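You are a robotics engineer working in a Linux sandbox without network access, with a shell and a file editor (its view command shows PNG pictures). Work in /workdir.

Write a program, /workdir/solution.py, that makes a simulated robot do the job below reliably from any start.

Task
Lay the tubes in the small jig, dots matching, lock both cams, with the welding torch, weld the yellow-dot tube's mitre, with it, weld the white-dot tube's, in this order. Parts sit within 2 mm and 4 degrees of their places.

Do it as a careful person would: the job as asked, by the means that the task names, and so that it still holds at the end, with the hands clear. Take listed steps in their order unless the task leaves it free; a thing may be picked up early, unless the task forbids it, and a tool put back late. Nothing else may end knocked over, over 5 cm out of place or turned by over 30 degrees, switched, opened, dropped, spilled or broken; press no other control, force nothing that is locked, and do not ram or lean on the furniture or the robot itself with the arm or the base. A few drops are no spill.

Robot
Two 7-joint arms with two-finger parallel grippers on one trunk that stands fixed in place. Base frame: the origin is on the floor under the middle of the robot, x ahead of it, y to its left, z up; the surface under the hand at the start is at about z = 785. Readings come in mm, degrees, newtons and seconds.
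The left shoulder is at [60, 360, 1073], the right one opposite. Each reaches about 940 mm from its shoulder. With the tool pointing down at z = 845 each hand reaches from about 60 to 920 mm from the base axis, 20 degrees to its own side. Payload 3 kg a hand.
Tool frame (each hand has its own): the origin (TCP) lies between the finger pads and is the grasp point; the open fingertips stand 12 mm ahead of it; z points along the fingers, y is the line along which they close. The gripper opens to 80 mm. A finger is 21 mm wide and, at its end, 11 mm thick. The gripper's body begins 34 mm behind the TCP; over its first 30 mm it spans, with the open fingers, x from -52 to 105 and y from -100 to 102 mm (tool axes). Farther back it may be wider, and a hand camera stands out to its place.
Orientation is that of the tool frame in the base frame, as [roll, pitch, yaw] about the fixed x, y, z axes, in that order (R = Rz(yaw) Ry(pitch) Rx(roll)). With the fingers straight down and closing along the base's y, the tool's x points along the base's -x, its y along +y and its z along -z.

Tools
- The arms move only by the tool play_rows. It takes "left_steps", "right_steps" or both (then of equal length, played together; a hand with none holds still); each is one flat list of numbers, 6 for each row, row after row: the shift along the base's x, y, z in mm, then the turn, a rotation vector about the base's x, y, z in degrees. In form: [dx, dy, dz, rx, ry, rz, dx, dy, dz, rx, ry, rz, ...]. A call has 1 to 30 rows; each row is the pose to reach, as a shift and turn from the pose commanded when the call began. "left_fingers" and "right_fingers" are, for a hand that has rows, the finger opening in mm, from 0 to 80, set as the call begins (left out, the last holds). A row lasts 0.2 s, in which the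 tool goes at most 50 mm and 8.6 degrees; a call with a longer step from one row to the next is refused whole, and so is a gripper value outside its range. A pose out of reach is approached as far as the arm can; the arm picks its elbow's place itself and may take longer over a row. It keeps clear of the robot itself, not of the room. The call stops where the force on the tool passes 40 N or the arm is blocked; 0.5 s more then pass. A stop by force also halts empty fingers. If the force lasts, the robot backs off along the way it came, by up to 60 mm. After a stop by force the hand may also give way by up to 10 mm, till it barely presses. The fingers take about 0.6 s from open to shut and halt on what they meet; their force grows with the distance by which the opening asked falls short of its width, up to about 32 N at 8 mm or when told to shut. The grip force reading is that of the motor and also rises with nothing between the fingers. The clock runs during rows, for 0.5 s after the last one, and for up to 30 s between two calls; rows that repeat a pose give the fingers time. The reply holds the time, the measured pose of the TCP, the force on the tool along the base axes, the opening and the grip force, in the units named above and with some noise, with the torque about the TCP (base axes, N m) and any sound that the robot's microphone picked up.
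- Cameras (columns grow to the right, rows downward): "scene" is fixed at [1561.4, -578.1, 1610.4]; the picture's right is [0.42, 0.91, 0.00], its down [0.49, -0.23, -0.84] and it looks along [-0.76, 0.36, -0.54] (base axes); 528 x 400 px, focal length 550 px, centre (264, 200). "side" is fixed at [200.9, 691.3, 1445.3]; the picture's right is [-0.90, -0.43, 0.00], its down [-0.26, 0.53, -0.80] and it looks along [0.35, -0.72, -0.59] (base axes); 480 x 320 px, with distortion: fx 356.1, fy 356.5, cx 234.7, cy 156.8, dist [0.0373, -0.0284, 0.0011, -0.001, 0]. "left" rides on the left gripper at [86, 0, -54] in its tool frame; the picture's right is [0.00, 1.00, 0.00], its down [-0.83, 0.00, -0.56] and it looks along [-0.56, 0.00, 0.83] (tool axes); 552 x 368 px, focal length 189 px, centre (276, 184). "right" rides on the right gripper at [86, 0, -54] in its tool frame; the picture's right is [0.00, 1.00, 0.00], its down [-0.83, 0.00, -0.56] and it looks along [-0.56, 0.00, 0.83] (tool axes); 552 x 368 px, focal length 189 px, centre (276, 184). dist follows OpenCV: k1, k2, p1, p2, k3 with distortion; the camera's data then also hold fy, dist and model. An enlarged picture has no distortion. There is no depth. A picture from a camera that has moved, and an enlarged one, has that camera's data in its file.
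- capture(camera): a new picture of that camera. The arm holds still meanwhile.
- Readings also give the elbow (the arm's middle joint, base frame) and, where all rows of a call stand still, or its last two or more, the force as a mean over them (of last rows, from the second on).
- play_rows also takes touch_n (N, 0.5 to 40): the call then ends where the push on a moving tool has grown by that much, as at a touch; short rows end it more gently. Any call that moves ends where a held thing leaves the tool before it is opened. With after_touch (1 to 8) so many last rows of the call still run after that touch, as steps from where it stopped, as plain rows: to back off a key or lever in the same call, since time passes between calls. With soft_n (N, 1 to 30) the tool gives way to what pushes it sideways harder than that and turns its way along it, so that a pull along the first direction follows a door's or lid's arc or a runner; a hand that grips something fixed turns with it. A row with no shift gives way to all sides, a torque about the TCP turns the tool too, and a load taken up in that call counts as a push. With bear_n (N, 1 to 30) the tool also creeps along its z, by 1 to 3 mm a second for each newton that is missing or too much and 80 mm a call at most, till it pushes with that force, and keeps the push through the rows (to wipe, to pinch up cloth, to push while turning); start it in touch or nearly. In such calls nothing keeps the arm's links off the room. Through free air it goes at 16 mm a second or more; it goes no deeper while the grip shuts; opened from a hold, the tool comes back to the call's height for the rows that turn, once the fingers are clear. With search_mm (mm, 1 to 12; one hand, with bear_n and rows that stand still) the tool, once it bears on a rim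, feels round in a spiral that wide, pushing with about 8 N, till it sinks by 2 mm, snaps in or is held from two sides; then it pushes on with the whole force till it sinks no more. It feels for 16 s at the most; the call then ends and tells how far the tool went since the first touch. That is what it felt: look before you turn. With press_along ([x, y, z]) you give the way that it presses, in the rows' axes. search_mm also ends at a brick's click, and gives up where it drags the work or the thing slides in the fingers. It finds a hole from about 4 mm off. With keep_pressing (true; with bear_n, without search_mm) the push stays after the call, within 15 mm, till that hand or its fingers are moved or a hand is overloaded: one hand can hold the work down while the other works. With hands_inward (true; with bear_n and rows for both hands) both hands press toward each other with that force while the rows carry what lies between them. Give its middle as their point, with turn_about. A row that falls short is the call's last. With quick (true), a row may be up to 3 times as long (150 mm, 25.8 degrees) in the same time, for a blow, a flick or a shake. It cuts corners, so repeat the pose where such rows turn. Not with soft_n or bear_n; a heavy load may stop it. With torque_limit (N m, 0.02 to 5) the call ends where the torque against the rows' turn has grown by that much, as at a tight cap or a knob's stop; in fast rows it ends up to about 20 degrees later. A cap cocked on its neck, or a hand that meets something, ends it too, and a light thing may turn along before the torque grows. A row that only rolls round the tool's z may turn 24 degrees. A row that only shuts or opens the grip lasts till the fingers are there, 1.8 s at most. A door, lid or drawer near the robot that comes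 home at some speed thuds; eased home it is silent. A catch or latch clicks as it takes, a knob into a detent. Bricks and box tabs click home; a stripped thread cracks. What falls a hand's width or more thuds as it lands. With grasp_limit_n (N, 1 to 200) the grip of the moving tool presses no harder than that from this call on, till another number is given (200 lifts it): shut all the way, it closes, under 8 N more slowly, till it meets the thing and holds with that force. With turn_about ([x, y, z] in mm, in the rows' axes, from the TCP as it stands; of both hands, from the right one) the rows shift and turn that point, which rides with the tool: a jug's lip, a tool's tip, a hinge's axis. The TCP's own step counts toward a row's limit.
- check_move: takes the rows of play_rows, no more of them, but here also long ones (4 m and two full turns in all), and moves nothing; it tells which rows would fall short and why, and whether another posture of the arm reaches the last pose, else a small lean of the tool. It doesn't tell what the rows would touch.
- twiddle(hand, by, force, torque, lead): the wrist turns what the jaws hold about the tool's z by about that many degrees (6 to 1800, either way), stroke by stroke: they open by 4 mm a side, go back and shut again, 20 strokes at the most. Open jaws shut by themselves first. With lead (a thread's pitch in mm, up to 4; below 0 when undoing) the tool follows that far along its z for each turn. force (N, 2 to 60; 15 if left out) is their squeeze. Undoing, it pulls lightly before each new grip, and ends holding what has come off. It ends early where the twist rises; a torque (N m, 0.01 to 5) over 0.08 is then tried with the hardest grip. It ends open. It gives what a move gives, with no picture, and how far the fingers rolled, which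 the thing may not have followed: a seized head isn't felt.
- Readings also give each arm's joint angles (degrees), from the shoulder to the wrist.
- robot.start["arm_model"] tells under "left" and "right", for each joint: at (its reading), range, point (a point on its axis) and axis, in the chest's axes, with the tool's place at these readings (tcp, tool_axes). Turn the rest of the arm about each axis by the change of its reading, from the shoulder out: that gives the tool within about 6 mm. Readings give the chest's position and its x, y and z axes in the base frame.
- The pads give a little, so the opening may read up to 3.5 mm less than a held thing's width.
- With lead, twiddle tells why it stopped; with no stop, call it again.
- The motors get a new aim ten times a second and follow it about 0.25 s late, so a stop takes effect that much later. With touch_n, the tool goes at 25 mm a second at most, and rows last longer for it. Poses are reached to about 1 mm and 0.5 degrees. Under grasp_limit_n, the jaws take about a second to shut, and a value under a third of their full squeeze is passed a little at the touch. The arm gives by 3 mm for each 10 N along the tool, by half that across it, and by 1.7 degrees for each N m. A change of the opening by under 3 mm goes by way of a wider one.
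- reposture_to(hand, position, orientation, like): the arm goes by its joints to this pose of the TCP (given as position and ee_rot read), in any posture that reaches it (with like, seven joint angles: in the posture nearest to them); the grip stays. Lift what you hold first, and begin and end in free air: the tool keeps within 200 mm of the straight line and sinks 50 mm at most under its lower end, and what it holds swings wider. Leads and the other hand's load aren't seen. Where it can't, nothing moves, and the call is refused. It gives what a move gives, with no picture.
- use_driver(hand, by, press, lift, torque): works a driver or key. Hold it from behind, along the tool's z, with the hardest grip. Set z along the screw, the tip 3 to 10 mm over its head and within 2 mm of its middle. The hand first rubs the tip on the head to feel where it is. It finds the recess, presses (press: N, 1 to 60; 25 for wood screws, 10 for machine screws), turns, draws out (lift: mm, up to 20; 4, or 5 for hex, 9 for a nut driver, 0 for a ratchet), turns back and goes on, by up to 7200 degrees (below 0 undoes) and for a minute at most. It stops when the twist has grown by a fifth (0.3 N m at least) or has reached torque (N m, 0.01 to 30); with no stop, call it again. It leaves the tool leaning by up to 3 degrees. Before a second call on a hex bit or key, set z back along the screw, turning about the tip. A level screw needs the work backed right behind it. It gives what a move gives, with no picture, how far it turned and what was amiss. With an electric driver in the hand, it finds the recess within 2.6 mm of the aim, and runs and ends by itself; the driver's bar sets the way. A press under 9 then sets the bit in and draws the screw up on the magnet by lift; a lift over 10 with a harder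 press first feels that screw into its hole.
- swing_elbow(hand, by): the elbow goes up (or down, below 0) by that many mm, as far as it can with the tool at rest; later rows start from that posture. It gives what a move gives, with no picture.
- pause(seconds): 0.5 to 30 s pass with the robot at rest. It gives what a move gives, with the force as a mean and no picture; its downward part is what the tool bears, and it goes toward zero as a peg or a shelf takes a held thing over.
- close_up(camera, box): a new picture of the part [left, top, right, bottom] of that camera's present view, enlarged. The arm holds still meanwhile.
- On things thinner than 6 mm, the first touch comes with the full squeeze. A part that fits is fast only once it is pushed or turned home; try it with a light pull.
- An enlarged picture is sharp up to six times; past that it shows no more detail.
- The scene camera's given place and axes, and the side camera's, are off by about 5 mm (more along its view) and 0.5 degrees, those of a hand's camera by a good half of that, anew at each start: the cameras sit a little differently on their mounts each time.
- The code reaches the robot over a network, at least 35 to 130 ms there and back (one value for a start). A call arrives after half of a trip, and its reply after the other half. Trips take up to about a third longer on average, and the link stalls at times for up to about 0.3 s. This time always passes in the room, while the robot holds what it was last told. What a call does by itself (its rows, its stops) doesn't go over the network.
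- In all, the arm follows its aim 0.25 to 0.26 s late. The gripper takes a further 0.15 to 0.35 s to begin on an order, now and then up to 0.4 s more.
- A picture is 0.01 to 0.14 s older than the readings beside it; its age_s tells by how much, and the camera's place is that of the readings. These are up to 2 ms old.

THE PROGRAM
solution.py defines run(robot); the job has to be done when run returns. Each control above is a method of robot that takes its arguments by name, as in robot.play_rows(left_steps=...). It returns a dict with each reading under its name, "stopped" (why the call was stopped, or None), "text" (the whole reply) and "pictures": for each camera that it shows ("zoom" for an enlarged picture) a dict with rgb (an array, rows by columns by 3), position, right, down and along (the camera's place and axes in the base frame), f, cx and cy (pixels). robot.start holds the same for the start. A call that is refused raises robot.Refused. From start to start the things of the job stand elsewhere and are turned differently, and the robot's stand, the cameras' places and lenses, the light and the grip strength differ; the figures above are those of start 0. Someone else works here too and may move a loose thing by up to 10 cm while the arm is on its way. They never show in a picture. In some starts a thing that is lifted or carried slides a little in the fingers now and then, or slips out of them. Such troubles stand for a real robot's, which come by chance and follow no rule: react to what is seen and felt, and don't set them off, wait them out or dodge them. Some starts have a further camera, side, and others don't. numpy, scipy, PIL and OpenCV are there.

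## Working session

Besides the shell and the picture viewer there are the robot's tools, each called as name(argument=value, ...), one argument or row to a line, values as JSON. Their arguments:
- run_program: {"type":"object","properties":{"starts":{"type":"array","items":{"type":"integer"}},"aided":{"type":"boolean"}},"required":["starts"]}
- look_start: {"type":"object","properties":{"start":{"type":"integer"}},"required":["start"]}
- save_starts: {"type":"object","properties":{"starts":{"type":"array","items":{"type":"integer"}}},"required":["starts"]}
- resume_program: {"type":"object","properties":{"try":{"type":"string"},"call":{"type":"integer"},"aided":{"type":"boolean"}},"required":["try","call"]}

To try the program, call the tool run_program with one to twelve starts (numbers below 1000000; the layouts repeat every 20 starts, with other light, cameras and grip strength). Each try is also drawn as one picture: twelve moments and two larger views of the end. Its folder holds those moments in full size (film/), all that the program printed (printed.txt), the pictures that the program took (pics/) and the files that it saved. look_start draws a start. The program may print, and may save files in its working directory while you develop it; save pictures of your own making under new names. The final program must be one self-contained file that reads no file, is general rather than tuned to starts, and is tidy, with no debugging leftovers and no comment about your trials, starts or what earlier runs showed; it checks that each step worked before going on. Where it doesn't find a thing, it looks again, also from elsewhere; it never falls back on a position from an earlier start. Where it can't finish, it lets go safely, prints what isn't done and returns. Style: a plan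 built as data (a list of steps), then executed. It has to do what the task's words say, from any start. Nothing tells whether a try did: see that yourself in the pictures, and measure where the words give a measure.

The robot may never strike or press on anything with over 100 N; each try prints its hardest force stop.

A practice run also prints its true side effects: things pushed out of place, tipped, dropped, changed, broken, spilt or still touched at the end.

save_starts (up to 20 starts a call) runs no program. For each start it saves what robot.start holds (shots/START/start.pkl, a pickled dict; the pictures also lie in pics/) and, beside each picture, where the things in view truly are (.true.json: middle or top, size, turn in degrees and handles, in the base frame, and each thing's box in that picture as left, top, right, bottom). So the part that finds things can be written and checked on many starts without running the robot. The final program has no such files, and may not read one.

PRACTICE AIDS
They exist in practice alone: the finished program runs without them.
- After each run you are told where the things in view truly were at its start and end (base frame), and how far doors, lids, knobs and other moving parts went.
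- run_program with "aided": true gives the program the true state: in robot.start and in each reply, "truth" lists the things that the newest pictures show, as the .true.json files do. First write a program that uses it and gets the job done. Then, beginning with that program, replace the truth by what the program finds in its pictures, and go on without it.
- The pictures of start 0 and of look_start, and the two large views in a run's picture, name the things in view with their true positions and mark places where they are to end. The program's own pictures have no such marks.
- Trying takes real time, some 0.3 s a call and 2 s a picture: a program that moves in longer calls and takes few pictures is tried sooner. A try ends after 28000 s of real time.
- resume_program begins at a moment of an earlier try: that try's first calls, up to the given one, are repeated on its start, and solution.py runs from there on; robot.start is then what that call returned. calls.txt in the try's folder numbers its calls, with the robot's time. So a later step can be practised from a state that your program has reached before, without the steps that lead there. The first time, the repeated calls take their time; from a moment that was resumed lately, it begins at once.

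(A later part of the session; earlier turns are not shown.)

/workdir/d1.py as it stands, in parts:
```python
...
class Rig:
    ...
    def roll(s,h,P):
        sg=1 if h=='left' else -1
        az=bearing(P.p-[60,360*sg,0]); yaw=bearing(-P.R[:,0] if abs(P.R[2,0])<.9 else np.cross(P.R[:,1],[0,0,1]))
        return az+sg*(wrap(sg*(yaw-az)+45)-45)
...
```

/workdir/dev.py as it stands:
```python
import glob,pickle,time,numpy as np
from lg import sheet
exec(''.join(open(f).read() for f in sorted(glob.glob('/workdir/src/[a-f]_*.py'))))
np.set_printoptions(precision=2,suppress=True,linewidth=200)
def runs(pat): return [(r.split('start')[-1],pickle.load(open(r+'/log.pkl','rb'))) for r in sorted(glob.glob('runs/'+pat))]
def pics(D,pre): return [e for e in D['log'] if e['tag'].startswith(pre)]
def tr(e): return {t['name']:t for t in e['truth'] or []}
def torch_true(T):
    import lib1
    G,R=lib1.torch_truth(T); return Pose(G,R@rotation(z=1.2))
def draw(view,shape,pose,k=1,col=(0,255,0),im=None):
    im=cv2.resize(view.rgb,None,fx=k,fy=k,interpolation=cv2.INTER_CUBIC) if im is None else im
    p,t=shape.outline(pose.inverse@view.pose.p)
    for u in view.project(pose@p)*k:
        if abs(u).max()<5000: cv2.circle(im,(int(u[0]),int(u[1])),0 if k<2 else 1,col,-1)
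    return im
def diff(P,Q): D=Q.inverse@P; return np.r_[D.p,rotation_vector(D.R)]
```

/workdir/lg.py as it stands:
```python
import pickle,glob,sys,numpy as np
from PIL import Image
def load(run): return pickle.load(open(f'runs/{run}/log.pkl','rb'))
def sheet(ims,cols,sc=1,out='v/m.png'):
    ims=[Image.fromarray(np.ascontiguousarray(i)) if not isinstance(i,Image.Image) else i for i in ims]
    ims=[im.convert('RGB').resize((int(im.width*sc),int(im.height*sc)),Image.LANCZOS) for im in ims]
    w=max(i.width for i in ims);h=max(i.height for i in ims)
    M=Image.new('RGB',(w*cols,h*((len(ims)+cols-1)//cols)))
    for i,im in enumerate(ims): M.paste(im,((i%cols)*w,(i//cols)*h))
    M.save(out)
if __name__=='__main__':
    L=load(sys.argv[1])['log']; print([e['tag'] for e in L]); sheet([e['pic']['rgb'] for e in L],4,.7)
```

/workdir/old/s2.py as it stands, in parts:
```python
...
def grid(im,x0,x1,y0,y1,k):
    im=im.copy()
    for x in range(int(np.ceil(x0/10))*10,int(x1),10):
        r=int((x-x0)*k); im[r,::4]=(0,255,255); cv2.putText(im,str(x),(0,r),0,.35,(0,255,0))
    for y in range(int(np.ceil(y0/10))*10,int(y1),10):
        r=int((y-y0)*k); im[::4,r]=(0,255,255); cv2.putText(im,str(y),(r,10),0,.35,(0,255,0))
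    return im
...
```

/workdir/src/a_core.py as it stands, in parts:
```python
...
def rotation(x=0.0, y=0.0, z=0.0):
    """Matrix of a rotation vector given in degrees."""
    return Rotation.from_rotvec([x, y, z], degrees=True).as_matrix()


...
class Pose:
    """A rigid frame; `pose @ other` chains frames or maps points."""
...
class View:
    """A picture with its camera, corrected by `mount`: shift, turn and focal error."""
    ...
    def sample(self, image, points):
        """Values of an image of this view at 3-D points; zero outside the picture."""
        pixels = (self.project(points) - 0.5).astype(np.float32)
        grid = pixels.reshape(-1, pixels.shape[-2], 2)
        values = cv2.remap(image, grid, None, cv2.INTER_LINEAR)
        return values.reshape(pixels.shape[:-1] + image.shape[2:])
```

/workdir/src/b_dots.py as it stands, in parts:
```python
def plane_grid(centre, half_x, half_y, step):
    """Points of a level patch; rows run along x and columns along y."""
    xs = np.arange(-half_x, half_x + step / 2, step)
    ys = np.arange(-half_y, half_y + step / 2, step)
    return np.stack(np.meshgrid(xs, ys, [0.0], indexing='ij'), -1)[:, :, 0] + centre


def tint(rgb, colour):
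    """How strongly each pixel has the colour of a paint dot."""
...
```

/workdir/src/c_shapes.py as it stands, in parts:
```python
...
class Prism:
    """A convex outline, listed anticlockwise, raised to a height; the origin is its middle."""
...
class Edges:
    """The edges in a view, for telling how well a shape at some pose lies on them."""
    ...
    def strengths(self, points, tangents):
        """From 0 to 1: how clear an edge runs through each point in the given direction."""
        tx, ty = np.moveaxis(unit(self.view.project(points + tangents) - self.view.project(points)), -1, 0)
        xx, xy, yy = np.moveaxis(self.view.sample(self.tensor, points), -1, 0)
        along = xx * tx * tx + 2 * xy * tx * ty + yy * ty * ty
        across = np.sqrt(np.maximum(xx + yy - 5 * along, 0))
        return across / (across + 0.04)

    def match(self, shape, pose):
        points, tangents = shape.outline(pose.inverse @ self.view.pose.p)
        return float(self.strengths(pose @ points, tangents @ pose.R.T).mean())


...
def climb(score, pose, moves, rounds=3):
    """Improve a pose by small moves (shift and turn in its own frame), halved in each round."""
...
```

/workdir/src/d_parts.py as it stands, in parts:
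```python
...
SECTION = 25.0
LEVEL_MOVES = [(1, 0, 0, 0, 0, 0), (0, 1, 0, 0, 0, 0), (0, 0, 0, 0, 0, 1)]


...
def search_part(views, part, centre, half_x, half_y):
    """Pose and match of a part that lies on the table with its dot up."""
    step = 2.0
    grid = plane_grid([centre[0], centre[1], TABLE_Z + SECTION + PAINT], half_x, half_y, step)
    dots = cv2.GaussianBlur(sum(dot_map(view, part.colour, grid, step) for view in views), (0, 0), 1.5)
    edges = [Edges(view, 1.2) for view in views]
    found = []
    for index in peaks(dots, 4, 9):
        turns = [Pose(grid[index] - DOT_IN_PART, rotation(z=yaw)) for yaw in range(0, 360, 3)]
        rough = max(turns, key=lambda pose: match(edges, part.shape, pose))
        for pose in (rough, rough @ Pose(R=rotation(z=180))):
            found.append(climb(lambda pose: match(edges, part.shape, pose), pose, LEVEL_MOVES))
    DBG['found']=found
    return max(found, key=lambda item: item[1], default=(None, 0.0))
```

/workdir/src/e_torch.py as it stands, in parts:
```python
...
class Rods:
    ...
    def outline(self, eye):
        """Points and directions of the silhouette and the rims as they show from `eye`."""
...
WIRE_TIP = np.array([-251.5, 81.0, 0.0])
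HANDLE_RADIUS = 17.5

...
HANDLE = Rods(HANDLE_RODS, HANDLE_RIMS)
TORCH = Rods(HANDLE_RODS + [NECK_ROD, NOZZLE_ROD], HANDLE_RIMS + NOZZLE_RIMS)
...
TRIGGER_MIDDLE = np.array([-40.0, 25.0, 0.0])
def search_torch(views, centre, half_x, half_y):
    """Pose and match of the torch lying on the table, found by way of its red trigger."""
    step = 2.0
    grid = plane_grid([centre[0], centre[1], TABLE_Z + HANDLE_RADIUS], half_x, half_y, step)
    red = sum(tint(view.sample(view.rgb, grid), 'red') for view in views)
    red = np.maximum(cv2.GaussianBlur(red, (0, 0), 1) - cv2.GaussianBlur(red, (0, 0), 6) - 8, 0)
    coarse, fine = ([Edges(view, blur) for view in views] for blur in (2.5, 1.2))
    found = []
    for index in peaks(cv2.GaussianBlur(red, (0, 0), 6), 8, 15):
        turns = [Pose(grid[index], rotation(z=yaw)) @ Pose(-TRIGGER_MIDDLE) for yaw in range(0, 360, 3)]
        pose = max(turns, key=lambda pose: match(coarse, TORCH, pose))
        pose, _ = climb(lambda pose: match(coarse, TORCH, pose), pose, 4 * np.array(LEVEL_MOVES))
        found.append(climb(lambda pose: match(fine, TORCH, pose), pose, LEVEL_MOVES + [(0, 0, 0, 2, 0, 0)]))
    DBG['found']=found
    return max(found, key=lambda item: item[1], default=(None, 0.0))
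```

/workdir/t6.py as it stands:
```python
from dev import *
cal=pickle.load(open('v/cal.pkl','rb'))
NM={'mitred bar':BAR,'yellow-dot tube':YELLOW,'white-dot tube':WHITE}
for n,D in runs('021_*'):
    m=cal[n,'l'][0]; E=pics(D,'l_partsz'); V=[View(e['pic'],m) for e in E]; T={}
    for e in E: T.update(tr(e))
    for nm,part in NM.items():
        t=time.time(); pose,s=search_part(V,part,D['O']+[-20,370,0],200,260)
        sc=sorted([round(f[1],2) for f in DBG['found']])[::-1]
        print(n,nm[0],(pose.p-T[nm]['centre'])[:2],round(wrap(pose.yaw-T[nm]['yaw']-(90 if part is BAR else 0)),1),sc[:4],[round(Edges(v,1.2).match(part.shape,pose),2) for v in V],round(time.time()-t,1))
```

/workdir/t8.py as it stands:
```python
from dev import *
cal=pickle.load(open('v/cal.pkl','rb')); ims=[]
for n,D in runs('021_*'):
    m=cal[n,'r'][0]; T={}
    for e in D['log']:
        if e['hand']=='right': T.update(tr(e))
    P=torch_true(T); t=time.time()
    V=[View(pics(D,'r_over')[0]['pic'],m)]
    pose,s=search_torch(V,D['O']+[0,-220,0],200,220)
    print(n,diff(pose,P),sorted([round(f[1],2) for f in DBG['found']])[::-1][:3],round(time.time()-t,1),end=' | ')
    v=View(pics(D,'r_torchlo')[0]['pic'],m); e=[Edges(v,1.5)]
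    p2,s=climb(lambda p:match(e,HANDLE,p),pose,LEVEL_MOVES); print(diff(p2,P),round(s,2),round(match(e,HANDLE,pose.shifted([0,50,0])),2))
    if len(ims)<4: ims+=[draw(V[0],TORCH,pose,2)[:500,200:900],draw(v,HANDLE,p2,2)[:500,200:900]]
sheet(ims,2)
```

View /workdir/v/m.png

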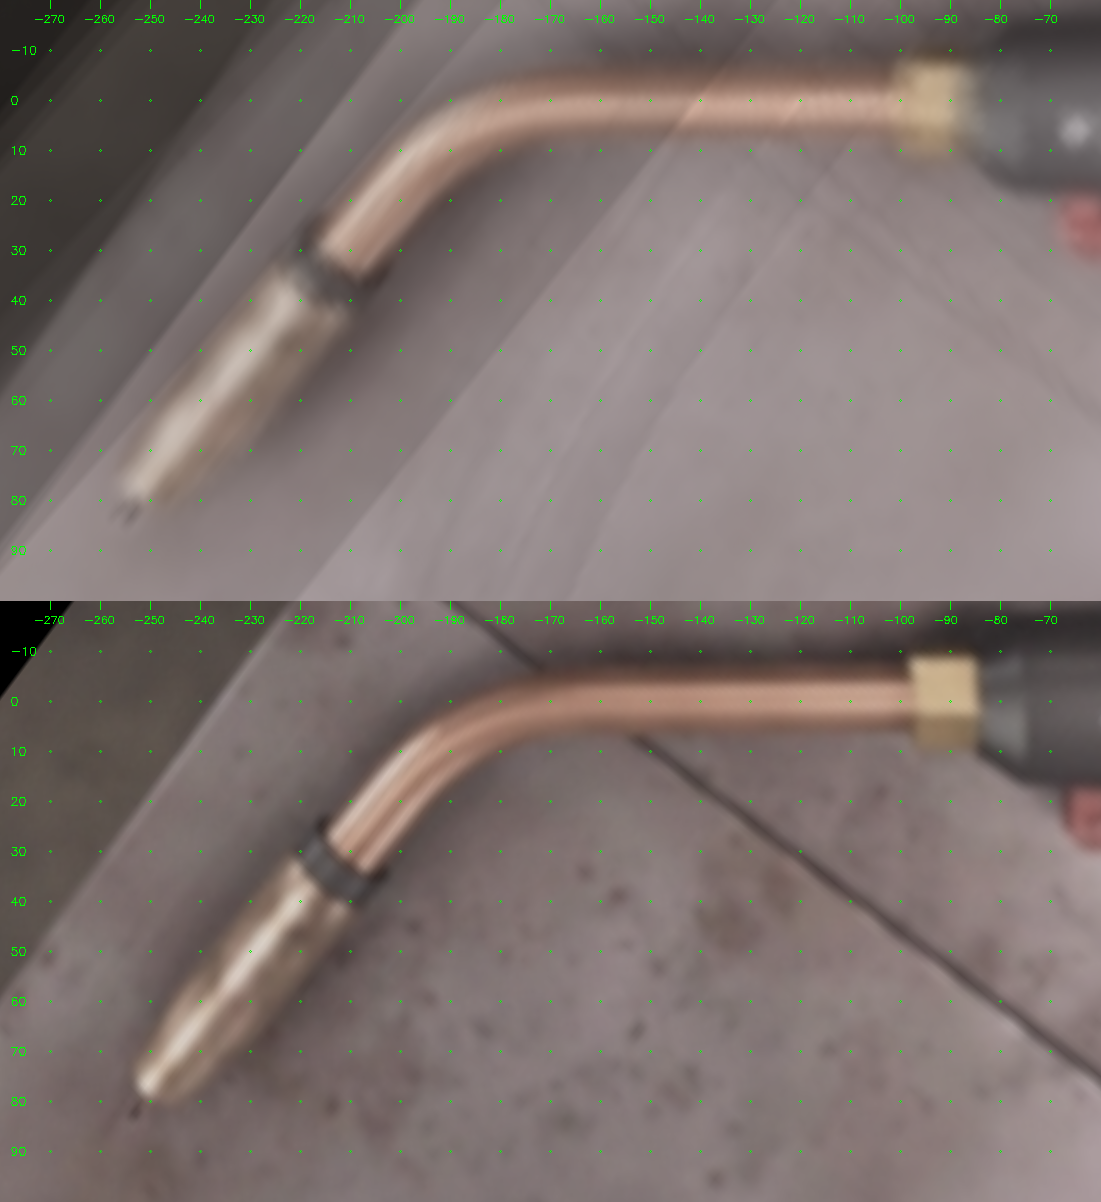

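```bash
cd /workdir; sed -i "s/return Pose(G,R@rotation(z=1.2))/return Pose(G,R@rotation(z=1.2)@np.diag([1,1,-1.]))/" dev.py
python3 - <<'EOF'
s=open('/workdir/src/e_torch.py').read()
s=s.replace("""        turns = [Pose(grid[index], rotation(z=yaw)) @ Pose(-TRIGGER_MIDDLE) for yaw in range(0, 360, 3)]
""","""        turns = [Pose(grid[index], rotation(z=yaw) @ rotation(x=side)) @ Pose(-TRIGGER_MIDDLE)
                 for yaw in range(0, 360, 3) for side in (0, 180)]
""")
open('/workdir/src/e_torch.py','w').write(s)
EOF
python3 t8.py
```

```text
10 [-1.54 -2.12  1.63 -0.82 -0.05  3.01] [0.58, 0.27, 0.27] 1.3 | [ 1.87  0.15  1.61 -0.82 -0.08  0.01] 0.51 0.17
11 [-2.21 -1.65  0.55  3.23  0.13 -0.49] [0.48, 0.24, 0.22] 1.2 | [-0.95 -0.41  0.62  3.23  0.11  0.01] 0.49 0.15
12 [-3.33  1.4   1.36 -2.56 -0.12  0.6 ] [0.54, 0.23, 0.23] 1.0 | [-1.29 -0.83  1.46 -2.56 -0.13  0.1 ] 0.54 0.2
13 [-1.44  0.27  1.46  0.82 -0.17 -0.86] [0.52, 0.26, 0.25] 1.3 | [ 0.56  0.26  1.46  0.82 -0.18  0.14] 0.62 0.13
14 [-10.63   9.34   0.88  -0.84   0.26   8.81] [0.38, 0.3, 0.29] 1.3 | [-9.72  6.95  0.91 -0.84  0.26  8.81] 0.23 0.09
21 [-89.94   5.62   0.91  12.62 178.48   1.69] [0.31, 0.27, 0.19] 1.9 | [-90.23   7.18   0.93  11.45 178.55   1.68] 0.24 0.11
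22 [ 9.64 -0.57  1.48 -2.09 -0.04 -0.44] [0.48, 0.31, 0.23] 2.1 | [ 8.14 -0.58  1.48 -2.09 -0.03  0.06] 0.54 0.13
23 [-1.5   8.72  0.86 -3.08  0.26  6.24] [0.47, 0.32, 0.26] 0.8 | [-0.95  8.28  0.89 -3.08  0.24  5.49] 0.26 0.14
24 [-6.54 -0.25  1.43 -6.12  0.04  2.86] [0.52, 0.34, 0.25] 1.1 | [-2.47 -1.2   1.54 -6.12 -0.12 -0.14] 0.57 0.1
27 [-4.22 -0.51  1.53  2.17 -0.27 -0.92] [0.52, 0.29, 0.28] 1.0 | [-1.7   0.23  1.57  2.17 -0.29  0.08] 0.55 0.14
28 [-3.2  -2.11  1.55  0.8  -0.2  -1.21] [0.53, 0.3, 0.25] 1.0 | [-1.43 -1.14  1.57  0.8  -0.2  -0.21] 0.54 0.12
29 [1.41 1.26 1.31 6.38 0.51 3.01] [0.55, 0.33, 0.27] 1.4 | [0.24 0.19 1.2  6.38 0.53 2.76] 0.45 0.18
```

```bash
cd /workdir; python3 - <<'EOF'
s=open('src/c_shapes.py').read()
i=s.index("    def match(self, shape, pose):")
s=s[:i]+'''

def matches(edges, shape, pose, moves):
    """How well the shape lies on the edges after each move (shift and turn in its own frame)."""
    turns = pose.R @ Rotation.from_rotvec(moves[:, 3:], degrees=True).as_matrix()
    turns, places = turns.transpose(0, 2, 1), (pose @ moves[:, :3])[:, None]
    total = 0.0
    for one in edges:
        points, tangents = shape.outline(pose.inverse @ one.view.pose.p)
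        total = total + one.strengths(points @ turns + places, tangents @ turns).mean(1)
    return total / len(edges)


def match(edges, shape, pose):
    return float(matches(edges, shape, pose, np.zeros((1, 6)))[0])


def fit(edges, shape, pose, spread, about=(0.0, 0.0, 0.0), rounds=10, count=160):
    """The best pose near `pose`, and its match, by a narrowing random search.

    `spread` gives the likely shifts and turns in the shape's frame; the turns go round `about`."""
    rng = np.random.default_rng(0)
    root, about = np.diag(np.array(spread, float)), np.array(about)
    for _ in range(rounds):
        tries = rng.normal(size=(count, len(root))) @ root * (np.arange(count) > 0)[:, None]
        moves = tries.copy()
        moves[:, :3] += about - Rotation.from_rotvec(tries[:, 3:], degrees=True).apply(about)
        best = np.argsort(-matches(edges, shape, pose, moves))[:count // 10]
        pose = pose @ Pose(moves[best[0], :3], rotation(*moves[best[0], 3:]))
        root = np.linalg.qr(np.vstack([0.35 * root, 0.8 * (tries[best] - tries[best[0]]) / np.sqrt(len(best))]))[1]
    return pose, match(edges, shape, pose)
'''
open('src/c_shapes.py','w').write(s)
s=open('src/d_parts.py').read()
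s=s.replace("LEVEL_MOVES = [(1, 0, 0, 0, 0, 0), (0, 1, 0, 0, 0, 0), (0, 0, 0, 0, 0, 1)]\n","")
s=s.replace("found.append(climb(lambda pose: match(edges, part.shape, pose), pose, LEVEL_MOVES))","found.append(fit(edges, part.shape, pose, (1.5, 1.5, 0, 0, 0, 1.5), rounds=6, count=80))")
open('src/d_parts.py','w').write(s)
s=open('src/e_torch.py').read()
i=s.index("        pose = max(turns"); j=s.index("    DBG['found']")
s=s[:i]+'''        for pose in sorted(turns, key=lambda pose: -match(coarse, TORCH, pose))[:2]:
            found.append(fit(coarse, TORCH, pose, (7, 4, 0, 0, 0, 3), rounds=6))
    found = [fit(fine, TORCH, pose, (3, 1.5, 0, 2, 0.3, 1)) for pose, _ in sorted(found, key=lambda item: -item[1])[:3]]
'''+s[j:]
s=s.replace("HANDLE_RADIUS = 17.5","HANDLE_RADIUS = 18.5").replace("for blur in (2.5, 1.2)","for blur in (1.8, 1.0)")
open('src/e_torch.py','w').write(s)
s=open('t8.py').read()
s=s.replace("climb(lambda p:match(e,HANDLE,p),pose,LEVEL_MOVES)","fit(e,HANDLE,pose,(3,2,0,0,0,1))")
open('t8.py','w').write(s)
s=open('t6.py').read()
s=s.replace("Edges(v,1.2).match(part.shape,pose)","match([Edges(v,1.2)],part.shape,pose)")
open('t6.py','w').write(s)
EOF
python3 t8.py; python3 t6.py | tail -9
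```

```text
10 [-1.51 -1.14  0.64  2.98  0.04  3.61] [0.57, 0.56, 0.3] 2.5 | [ 1.93 -0.2   0.68  2.98  0.14 -0.38] 0.55 0.18
11 [ 1.19 -0.56 -0.49 -2.06  0.78  0.13] [0.47, 0.46, 0.25] 2.6 | [ 1.23 -0.31 -0.5  -2.06  0.78  0.06] 0.54 0.19
12 [-3.6   0.97  0.36 -4.87  1.    0.21] [0.53, 0.53, 0.25] 2.2 | [-1.2  -0.98  0.49 -4.87  0.99  0.04] 0.58 0.14
13 [ 0.48  1.15  0.39 -7.09  1.72  0.52] [0.52, 0.52, 0.26] 2.0 | [ 0.35  0.21  0.51 -7.09  1.7   0.27] 0.65 0.17
14 [-0.47 -1.33  0.64  3.48 -0.37  0.57] [0.49, 0.44, 0.31] 2.5 | [ 2.38 -1.    0.68  3.48 -0.38  0.75] 0.52 0.16
21 [ -71.96    2.83   -0.02  -14.08 -177.28   -8.17] [0.32, 0.32, 0.2] 2.2 | [ -76.83    7.08    0.51  -10.4  -177.64   -8.24] 0.33 0.1
22 [-0.36  0.45  0.43 -7.21  0.34  0.2 ] [0.49, 0.49, 0.31] 4.5 | [-0.25 -0.88  0.6  -7.21  0.33  0.02] 0.59 0.13
23 [-2.3   0.92  0.42 -1.56  0.69 -0.36] [0.53, 0.53, 0.38] 2.1 | [-1.58 -1.28  0.47 -1.56  0.69 -0.44] 0.59 0.17
24 [-3.95  0.73  0.45 -7.56  0.4  -0.55] [0.53, 0.52, 0.32] 2.6 | [-2.43 -1.22  0.7  -7.56  0.43 -0.15] 0.6 0.12
27 [-3.55  0.79  0.42 -0.58  0.29 -0.4 ] [0.51, 0.51, 0.3] 2.6 | [ 0.74  0.25  0.41 -0.58  0.3   0.16] 0.57 0.2
28 [-0.49 -1.1   0.55 -2.88 -0.22 -0.39] [0.52, 0.52, 0.3] 2.0 | [-0.9  -1.4   0.56 -2.88 -0.23 -0.58] 0.59 0.13
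29 [ 1.05  0.71  0.53  4.65 -0.44  3.14] [0.54, 0.54, 0.36] 1.9 | [ 0.39 -2.36  0.28  4.66 -0.31 -0.24] 0.49 0.16
27 m [ 0.23 -0.68] -0.0 [0.7, 0.42, 0.24, 0.23] [0.72, 0.64, 0.75] 1.9
27 y [0.29 0.  ] 0.3 [0.66, 0.49, 0.46, 0.45] [0.63, 0.7, 0.66] 1.9
27 w [0.64 0.02] -0.1 [0.59, 0.48, 0.21, 0.21] [0.66, 0.51, 0.6] 1.7
28 m [-0.5  -0.56] -0.0 [0.65, 0.38, 0.23, 0.22] [0.71, 0.6, 0.63] 2.0
28 y [-0.31 -0.79] 0.4 [0.65, 0.48, 0.46, 0.42] [0.67, 0.64, 0.66] 1.8
28 w [-0.57  0.7 ] -0.1 [0.64, 0.45, 0.21, 0.2] [0.68, 0.61, 0.63] 1.4
29 m [1.13 0.99] -0.5 [0.58, 0.35, 0.3, 0.28] [0.65, 0.61, 0.47] 1.7
29 y [0.45 0.5 ] 0.4 [0.56, 0.45, 0.41, 0.38] [0.59, 0.61, 0.47] 1.9
29 w [-1.29 -0.17] -0.1 [0.5, 0.4, 0.27, 0.22] [0.4, 0.59, 0.52] 1.7
```

View /workdir/v/m.png

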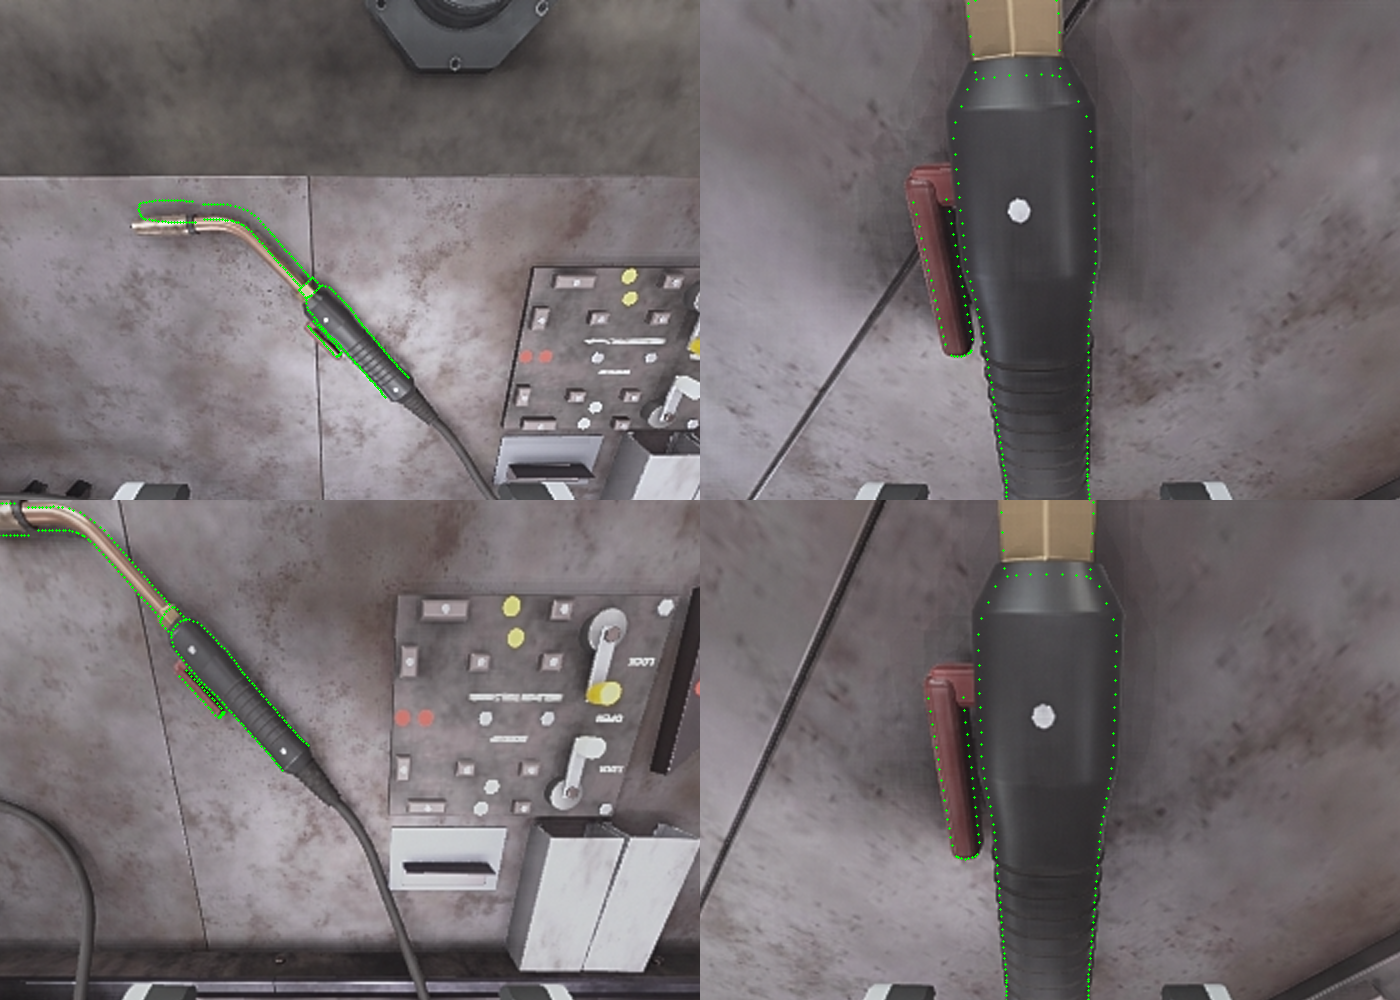

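```bash
cd /workdir; cat > src/f_jig.py <<'EOF'


# ---------------------------------------------------------------- cams and cable

class Cam:
    """A cam lever; its angle is 0 when open and 90 when locked."""

    def __init__(self, colour, side):
        self.colour, self.side = colour, side

    def knob(self, angle):
        """Pose of the knob's middle in the jig's frame."""
        lever = Pose([67.5 * self.side, 147.5, 34.5], rotation(z=-angle * self.side))
        return lever @ Pose([-45.0 * self.side, 0, 0])


YELLOW_CAM, WHITE_CAM = Cam('yellow', -1), Cam('white', 1)
KNOB = Prism([rotation(z=angle)[:2, 0] * 9 for angle in range(0, 360, 45)], 19.0)


def cam_angle(view, jig, cam):
    """The lever's angle and how clearly its knob shows there."""
    angles, image = np.arange(-10.0, 105.0), tint(view.rgb, cam.colour)
    spokes = np.array([rotation(z=angle)[0] for angle in range(0, 360, 15)])
    tops = np.array([(jig @ cam.knob(angle)).p + [0, 0, 9.5] for angle in angles])[:, None]
    edges = Edges(view, 1.5)
    rim = edges.strengths(tops + 9 * spokes, np.cross(spokes, [0, 0, 1.0]) + 0 * tops).mean(1)
    paint = view.sample(image, tops + 6 * spokes).mean(1)
    clearness = rim * paint / max(paint.max(), 1.0)
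    return angles[clearness.argmax()], clearness.max()


def cable_across(view, jig):
    """Darkness, against both its sides, of the clearest long band that crosses the jig."""
    shade = cv2.GaussianBlur(np.log(view.rgb.astype(np.float32).mean(2) + 10), (0, 0), 1)
    darkest = 0.0
    for yaw in range(0, 180, 6):
        frame = jig @ Pose([0, 85, 25], rotation(z=yaw))
        grid = frame @ plane_grid([0, 0, 0], 190, 190, 2.0)
        patch = view.sample(shade, grid)
        band = np.max([np.roll(patch, k, 1) for k in (-2, 0, 2)], 0)
        sides = np.minimum(*(np.max([np.roll(patch, k * sign, 1) for k in (5, 7, 9)], 0) for sign in (1, -1)))
        ridge = cv2.blur(np.clip(sides - band, -0.15, 0.15), (1, 45))
        local = jig.inverse @ grid
        on_plate = (np.abs(local[..., 0]) < 90) & (np.abs(local[..., 1] - 85) < 100)
        darkest = max(darkest, ridge[on_plate].max())
    return darkest
EOF
cat > t9.py <<'EOF'
from dev import *
cal=pickle.load(open('v/cal.pkl','rb')); ims=[]
for n,D in runs('021_*'):
    m,p,R=cal[n,'r']; J=Pose(p,R)
    print(n,[round(float(cable_across(View(e['pic'],m),J)),3) for e in pics(D,'r_over')],end=' ')
    m,p,R=cal[n,'l']; J=Pose(p,R)
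    print([[ (int(a),round(float(s),2)) for a,s in [cam_angle(View(e['pic'],m),J,c) for c in (YELLOW_CAM,WHITE_CAM)]] for e in pics(D,'l_cal')[:2]])
    v=View(pics(D,'r_overz')[0]['pic'],cal[n,'r'][0]); ims.append(v.sample(v.rgb,J@plane_grid([0,85,25],150,170,1.)))
sheet(ims,4)
EOF
python3 t9.py
```

```text
10 [0.129, 0.136] [[(-2, 0.49), (0, 0.5)], [(2, 0.61), (0, 0.47)]]
11 [0.112, 0.11] [[(-1, 0.55), (0, 0.43)], [(1, 0.53), (0, 0.42)]]
12 [0.124, 0.12] [[(-1, 0.56), (-1, 0.46)], [(2, 0.57), (1, 0.42)]]
13 [0.135, 0.136] [[(-3, 0.41), (0, 0.48)], [(2, 0.52), (-1, 0.37)]]
14 [0.117, 0.117] [[(-1, 0.53), (-1, 0.47)], [(2, 0.55), (-1, 0.35)]]
21 [0.134, 0.136] [[(2, 0.56), (-1, 0.51)], [(2, 0.57), (1, 0.6)]]
22 [0.112, 0.107] [[(2, 0.53), (-1, 0.46)], [(2, 0.53), (0, 0.41)]]
23 [0.13, 0.133] [[(-2, 0.44), (-1, 0.47)], [(2, 0.55), (0, 0.38)]]
24 [0.134, 0.123] [[(1, 0.74), (0, 0.59)], [(2, 0.64), (-6, 0.37)]]
27 [0.134, 0.124] [[(-1, 0.53), (-2, 0.46)], [(2, 0.57), (1, 0.41)]]
28 [0.124, 0.126] [[(-3, 0.47), (-1, 0.45)], [(2, 0.54), (0, 0.38)]]
29 [0.127, 0.124] [[(0, 0.61), (1, 0.61)], [(1, 0.6), (-2, 0.53)]]
```

View /workdir/v/m.png

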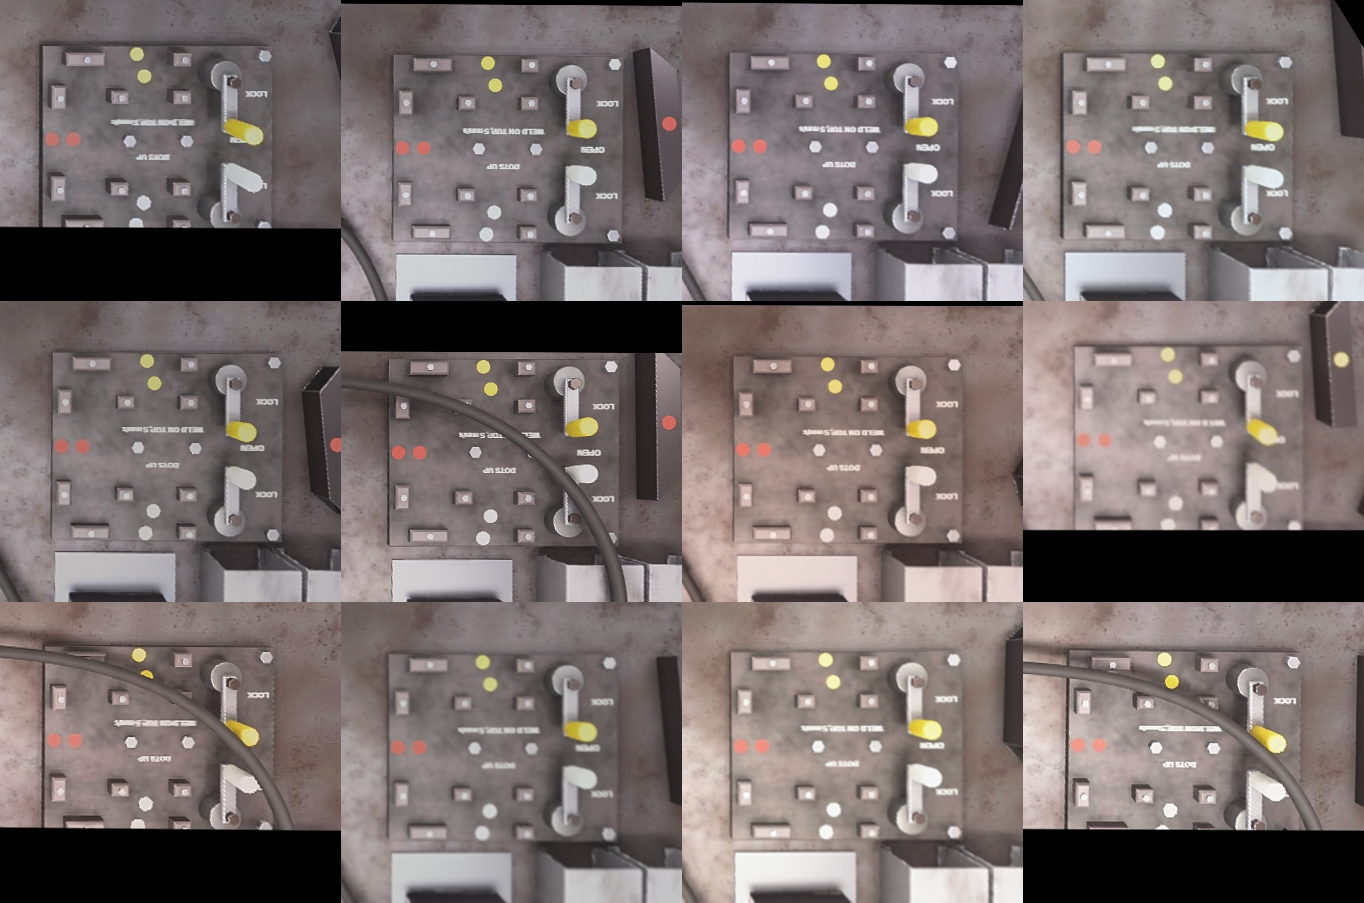

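```bash
cd /workdir; python3 - <<'EOF'
s=open('src/f_jig.py').read()
i=s.index('def cable_across')
s=s[:i]+'''def cable_across(view, jig):
    """From 0 to 1: how clearly a long dark band of the cable's width lies over the jig's plate."""
    shade = cv2.GaussianBlur(np.log(view.rgb.astype(np.float32).mean(2) + 10), (0, 0), 0.7)
    clearest = 0.0
    for yaw in range(0, 180, 5):
        grid = jig @ Pose([0, 85, 30], rotation(z=yaw)) @ plane_grid([0, 0, 0], 190, 190, 1.5)
        patch = cv2.blur(view.sample(shade, grid), (1, 7))
        rise = np.roll(patch, -1, 1) - np.roll(patch, 1, 1)
        sides = [cv2.dilate(np.roll(sign * rise, -5 * sign, 1), np.ones((1, 3))) for sign in (1, -1)]
        band = cv2.blur(np.clip(np.minimum(*sides) / 0.08, 0, 1), (1, 60))
        local = jig.inverse @ grid
        on_plate = (np.abs(local[..., 0]) < 90) & (np.abs(local[..., 1] - 70) < 100)
        clearest = max(clearest, band[on_plate].max())
    return clearest
'''
open('src/f_jig.py','w').write(s)
EOF
cat > t9.py <<'EOF'
from dev import *
cal=pickle.load(open('v/cal.pkl','rb')); ims=[]
for n,D in runs('021_*'):
    m,p,R=cal[n,'r']; J=Pose(p,R)
    print(n,[round(float(cable_across(View(e['pic'],m),J)),2) for e in pics(D,'r_over')+pics(D,'r_cal')])
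EOF
python3 t9.py
```

```text
10 [0.98, 0.91, 0.88, 0.9, 0.87]
11 [0.84, 0.86, 0.9, 0.93, 0.89]
12 [0.92, 0.89, 0.89, 0.89, 0.87]
13 [0.91, 0.94, 0.93, 0.91, 0.94]
14 [0.83, 0.85, 0.9, 0.91, 0.89]
21 [0.99, 0.99, 1.0, 0.99, 0.96]
22 [0.85, 0.85, 0.91, 0.88, 0.87]
23 [0.87, 0.92, 0.91, 0.85, 0.86]
24 [1.0, 1.0, 1.0, 0.93, 1.0]
27 [0.89, 0.91, 0.9, 0.88, 0.88]
28 [0.88, 0.93, 0.89, 0.85, 0.88]
29 [0.94, 1.0, 0.98, 0.97, 0.94]
```

```bash
cd /workdir; python3 - <<'EOF'
s=open('src/f_jig.py').read()
s=s.replace("""        band = cv2.blur(np.clip(np.minimum(*sides) / 0.08, 0, 1), (1, 60))
""","""        uneven = cv2.dilate(np.abs(np.roll(patch, -2, 0) - np.roll(patch, 2, 0)), np.ones((1, 5)))
        band = cv2.blur(np.clip((np.minimum(*sides) - 2 * uneven) / 0.15, 0, 1), (1, 50))
""")
open('src/f_jig.py','w').write(s)
EOF
python3 t9.py
```

```text
10 [0.61, 0.38, 0.33, 0.34, 0.31]
11 [0.32, 0.35, 0.33, 0.32, 0.27]
12 [0.38, 0.39, 0.34, 0.34, 0.35]
13 [0.42, 0.43, 0.34, 0.35, 0.28]
14 [0.31, 0.33, 0.33, 0.36, 0.31]
21 [0.7, 0.89, 0.82, 0.6, 0.56]
22 [0.3, 0.33, 0.29, 0.32, 0.36]
23 [0.22, 0.25, 0.25, 0.34, 0.36]
24 [0.76, 0.83, 0.96, 0.82, 0.86]
27 [0.33, 0.34, 0.32, 0.33, 0.33]
28 [0.32, 0.57, 0.3, 0.31, 0.31]
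29 [0.57, 0.87, 0.95, 0.78, 0.66]
```

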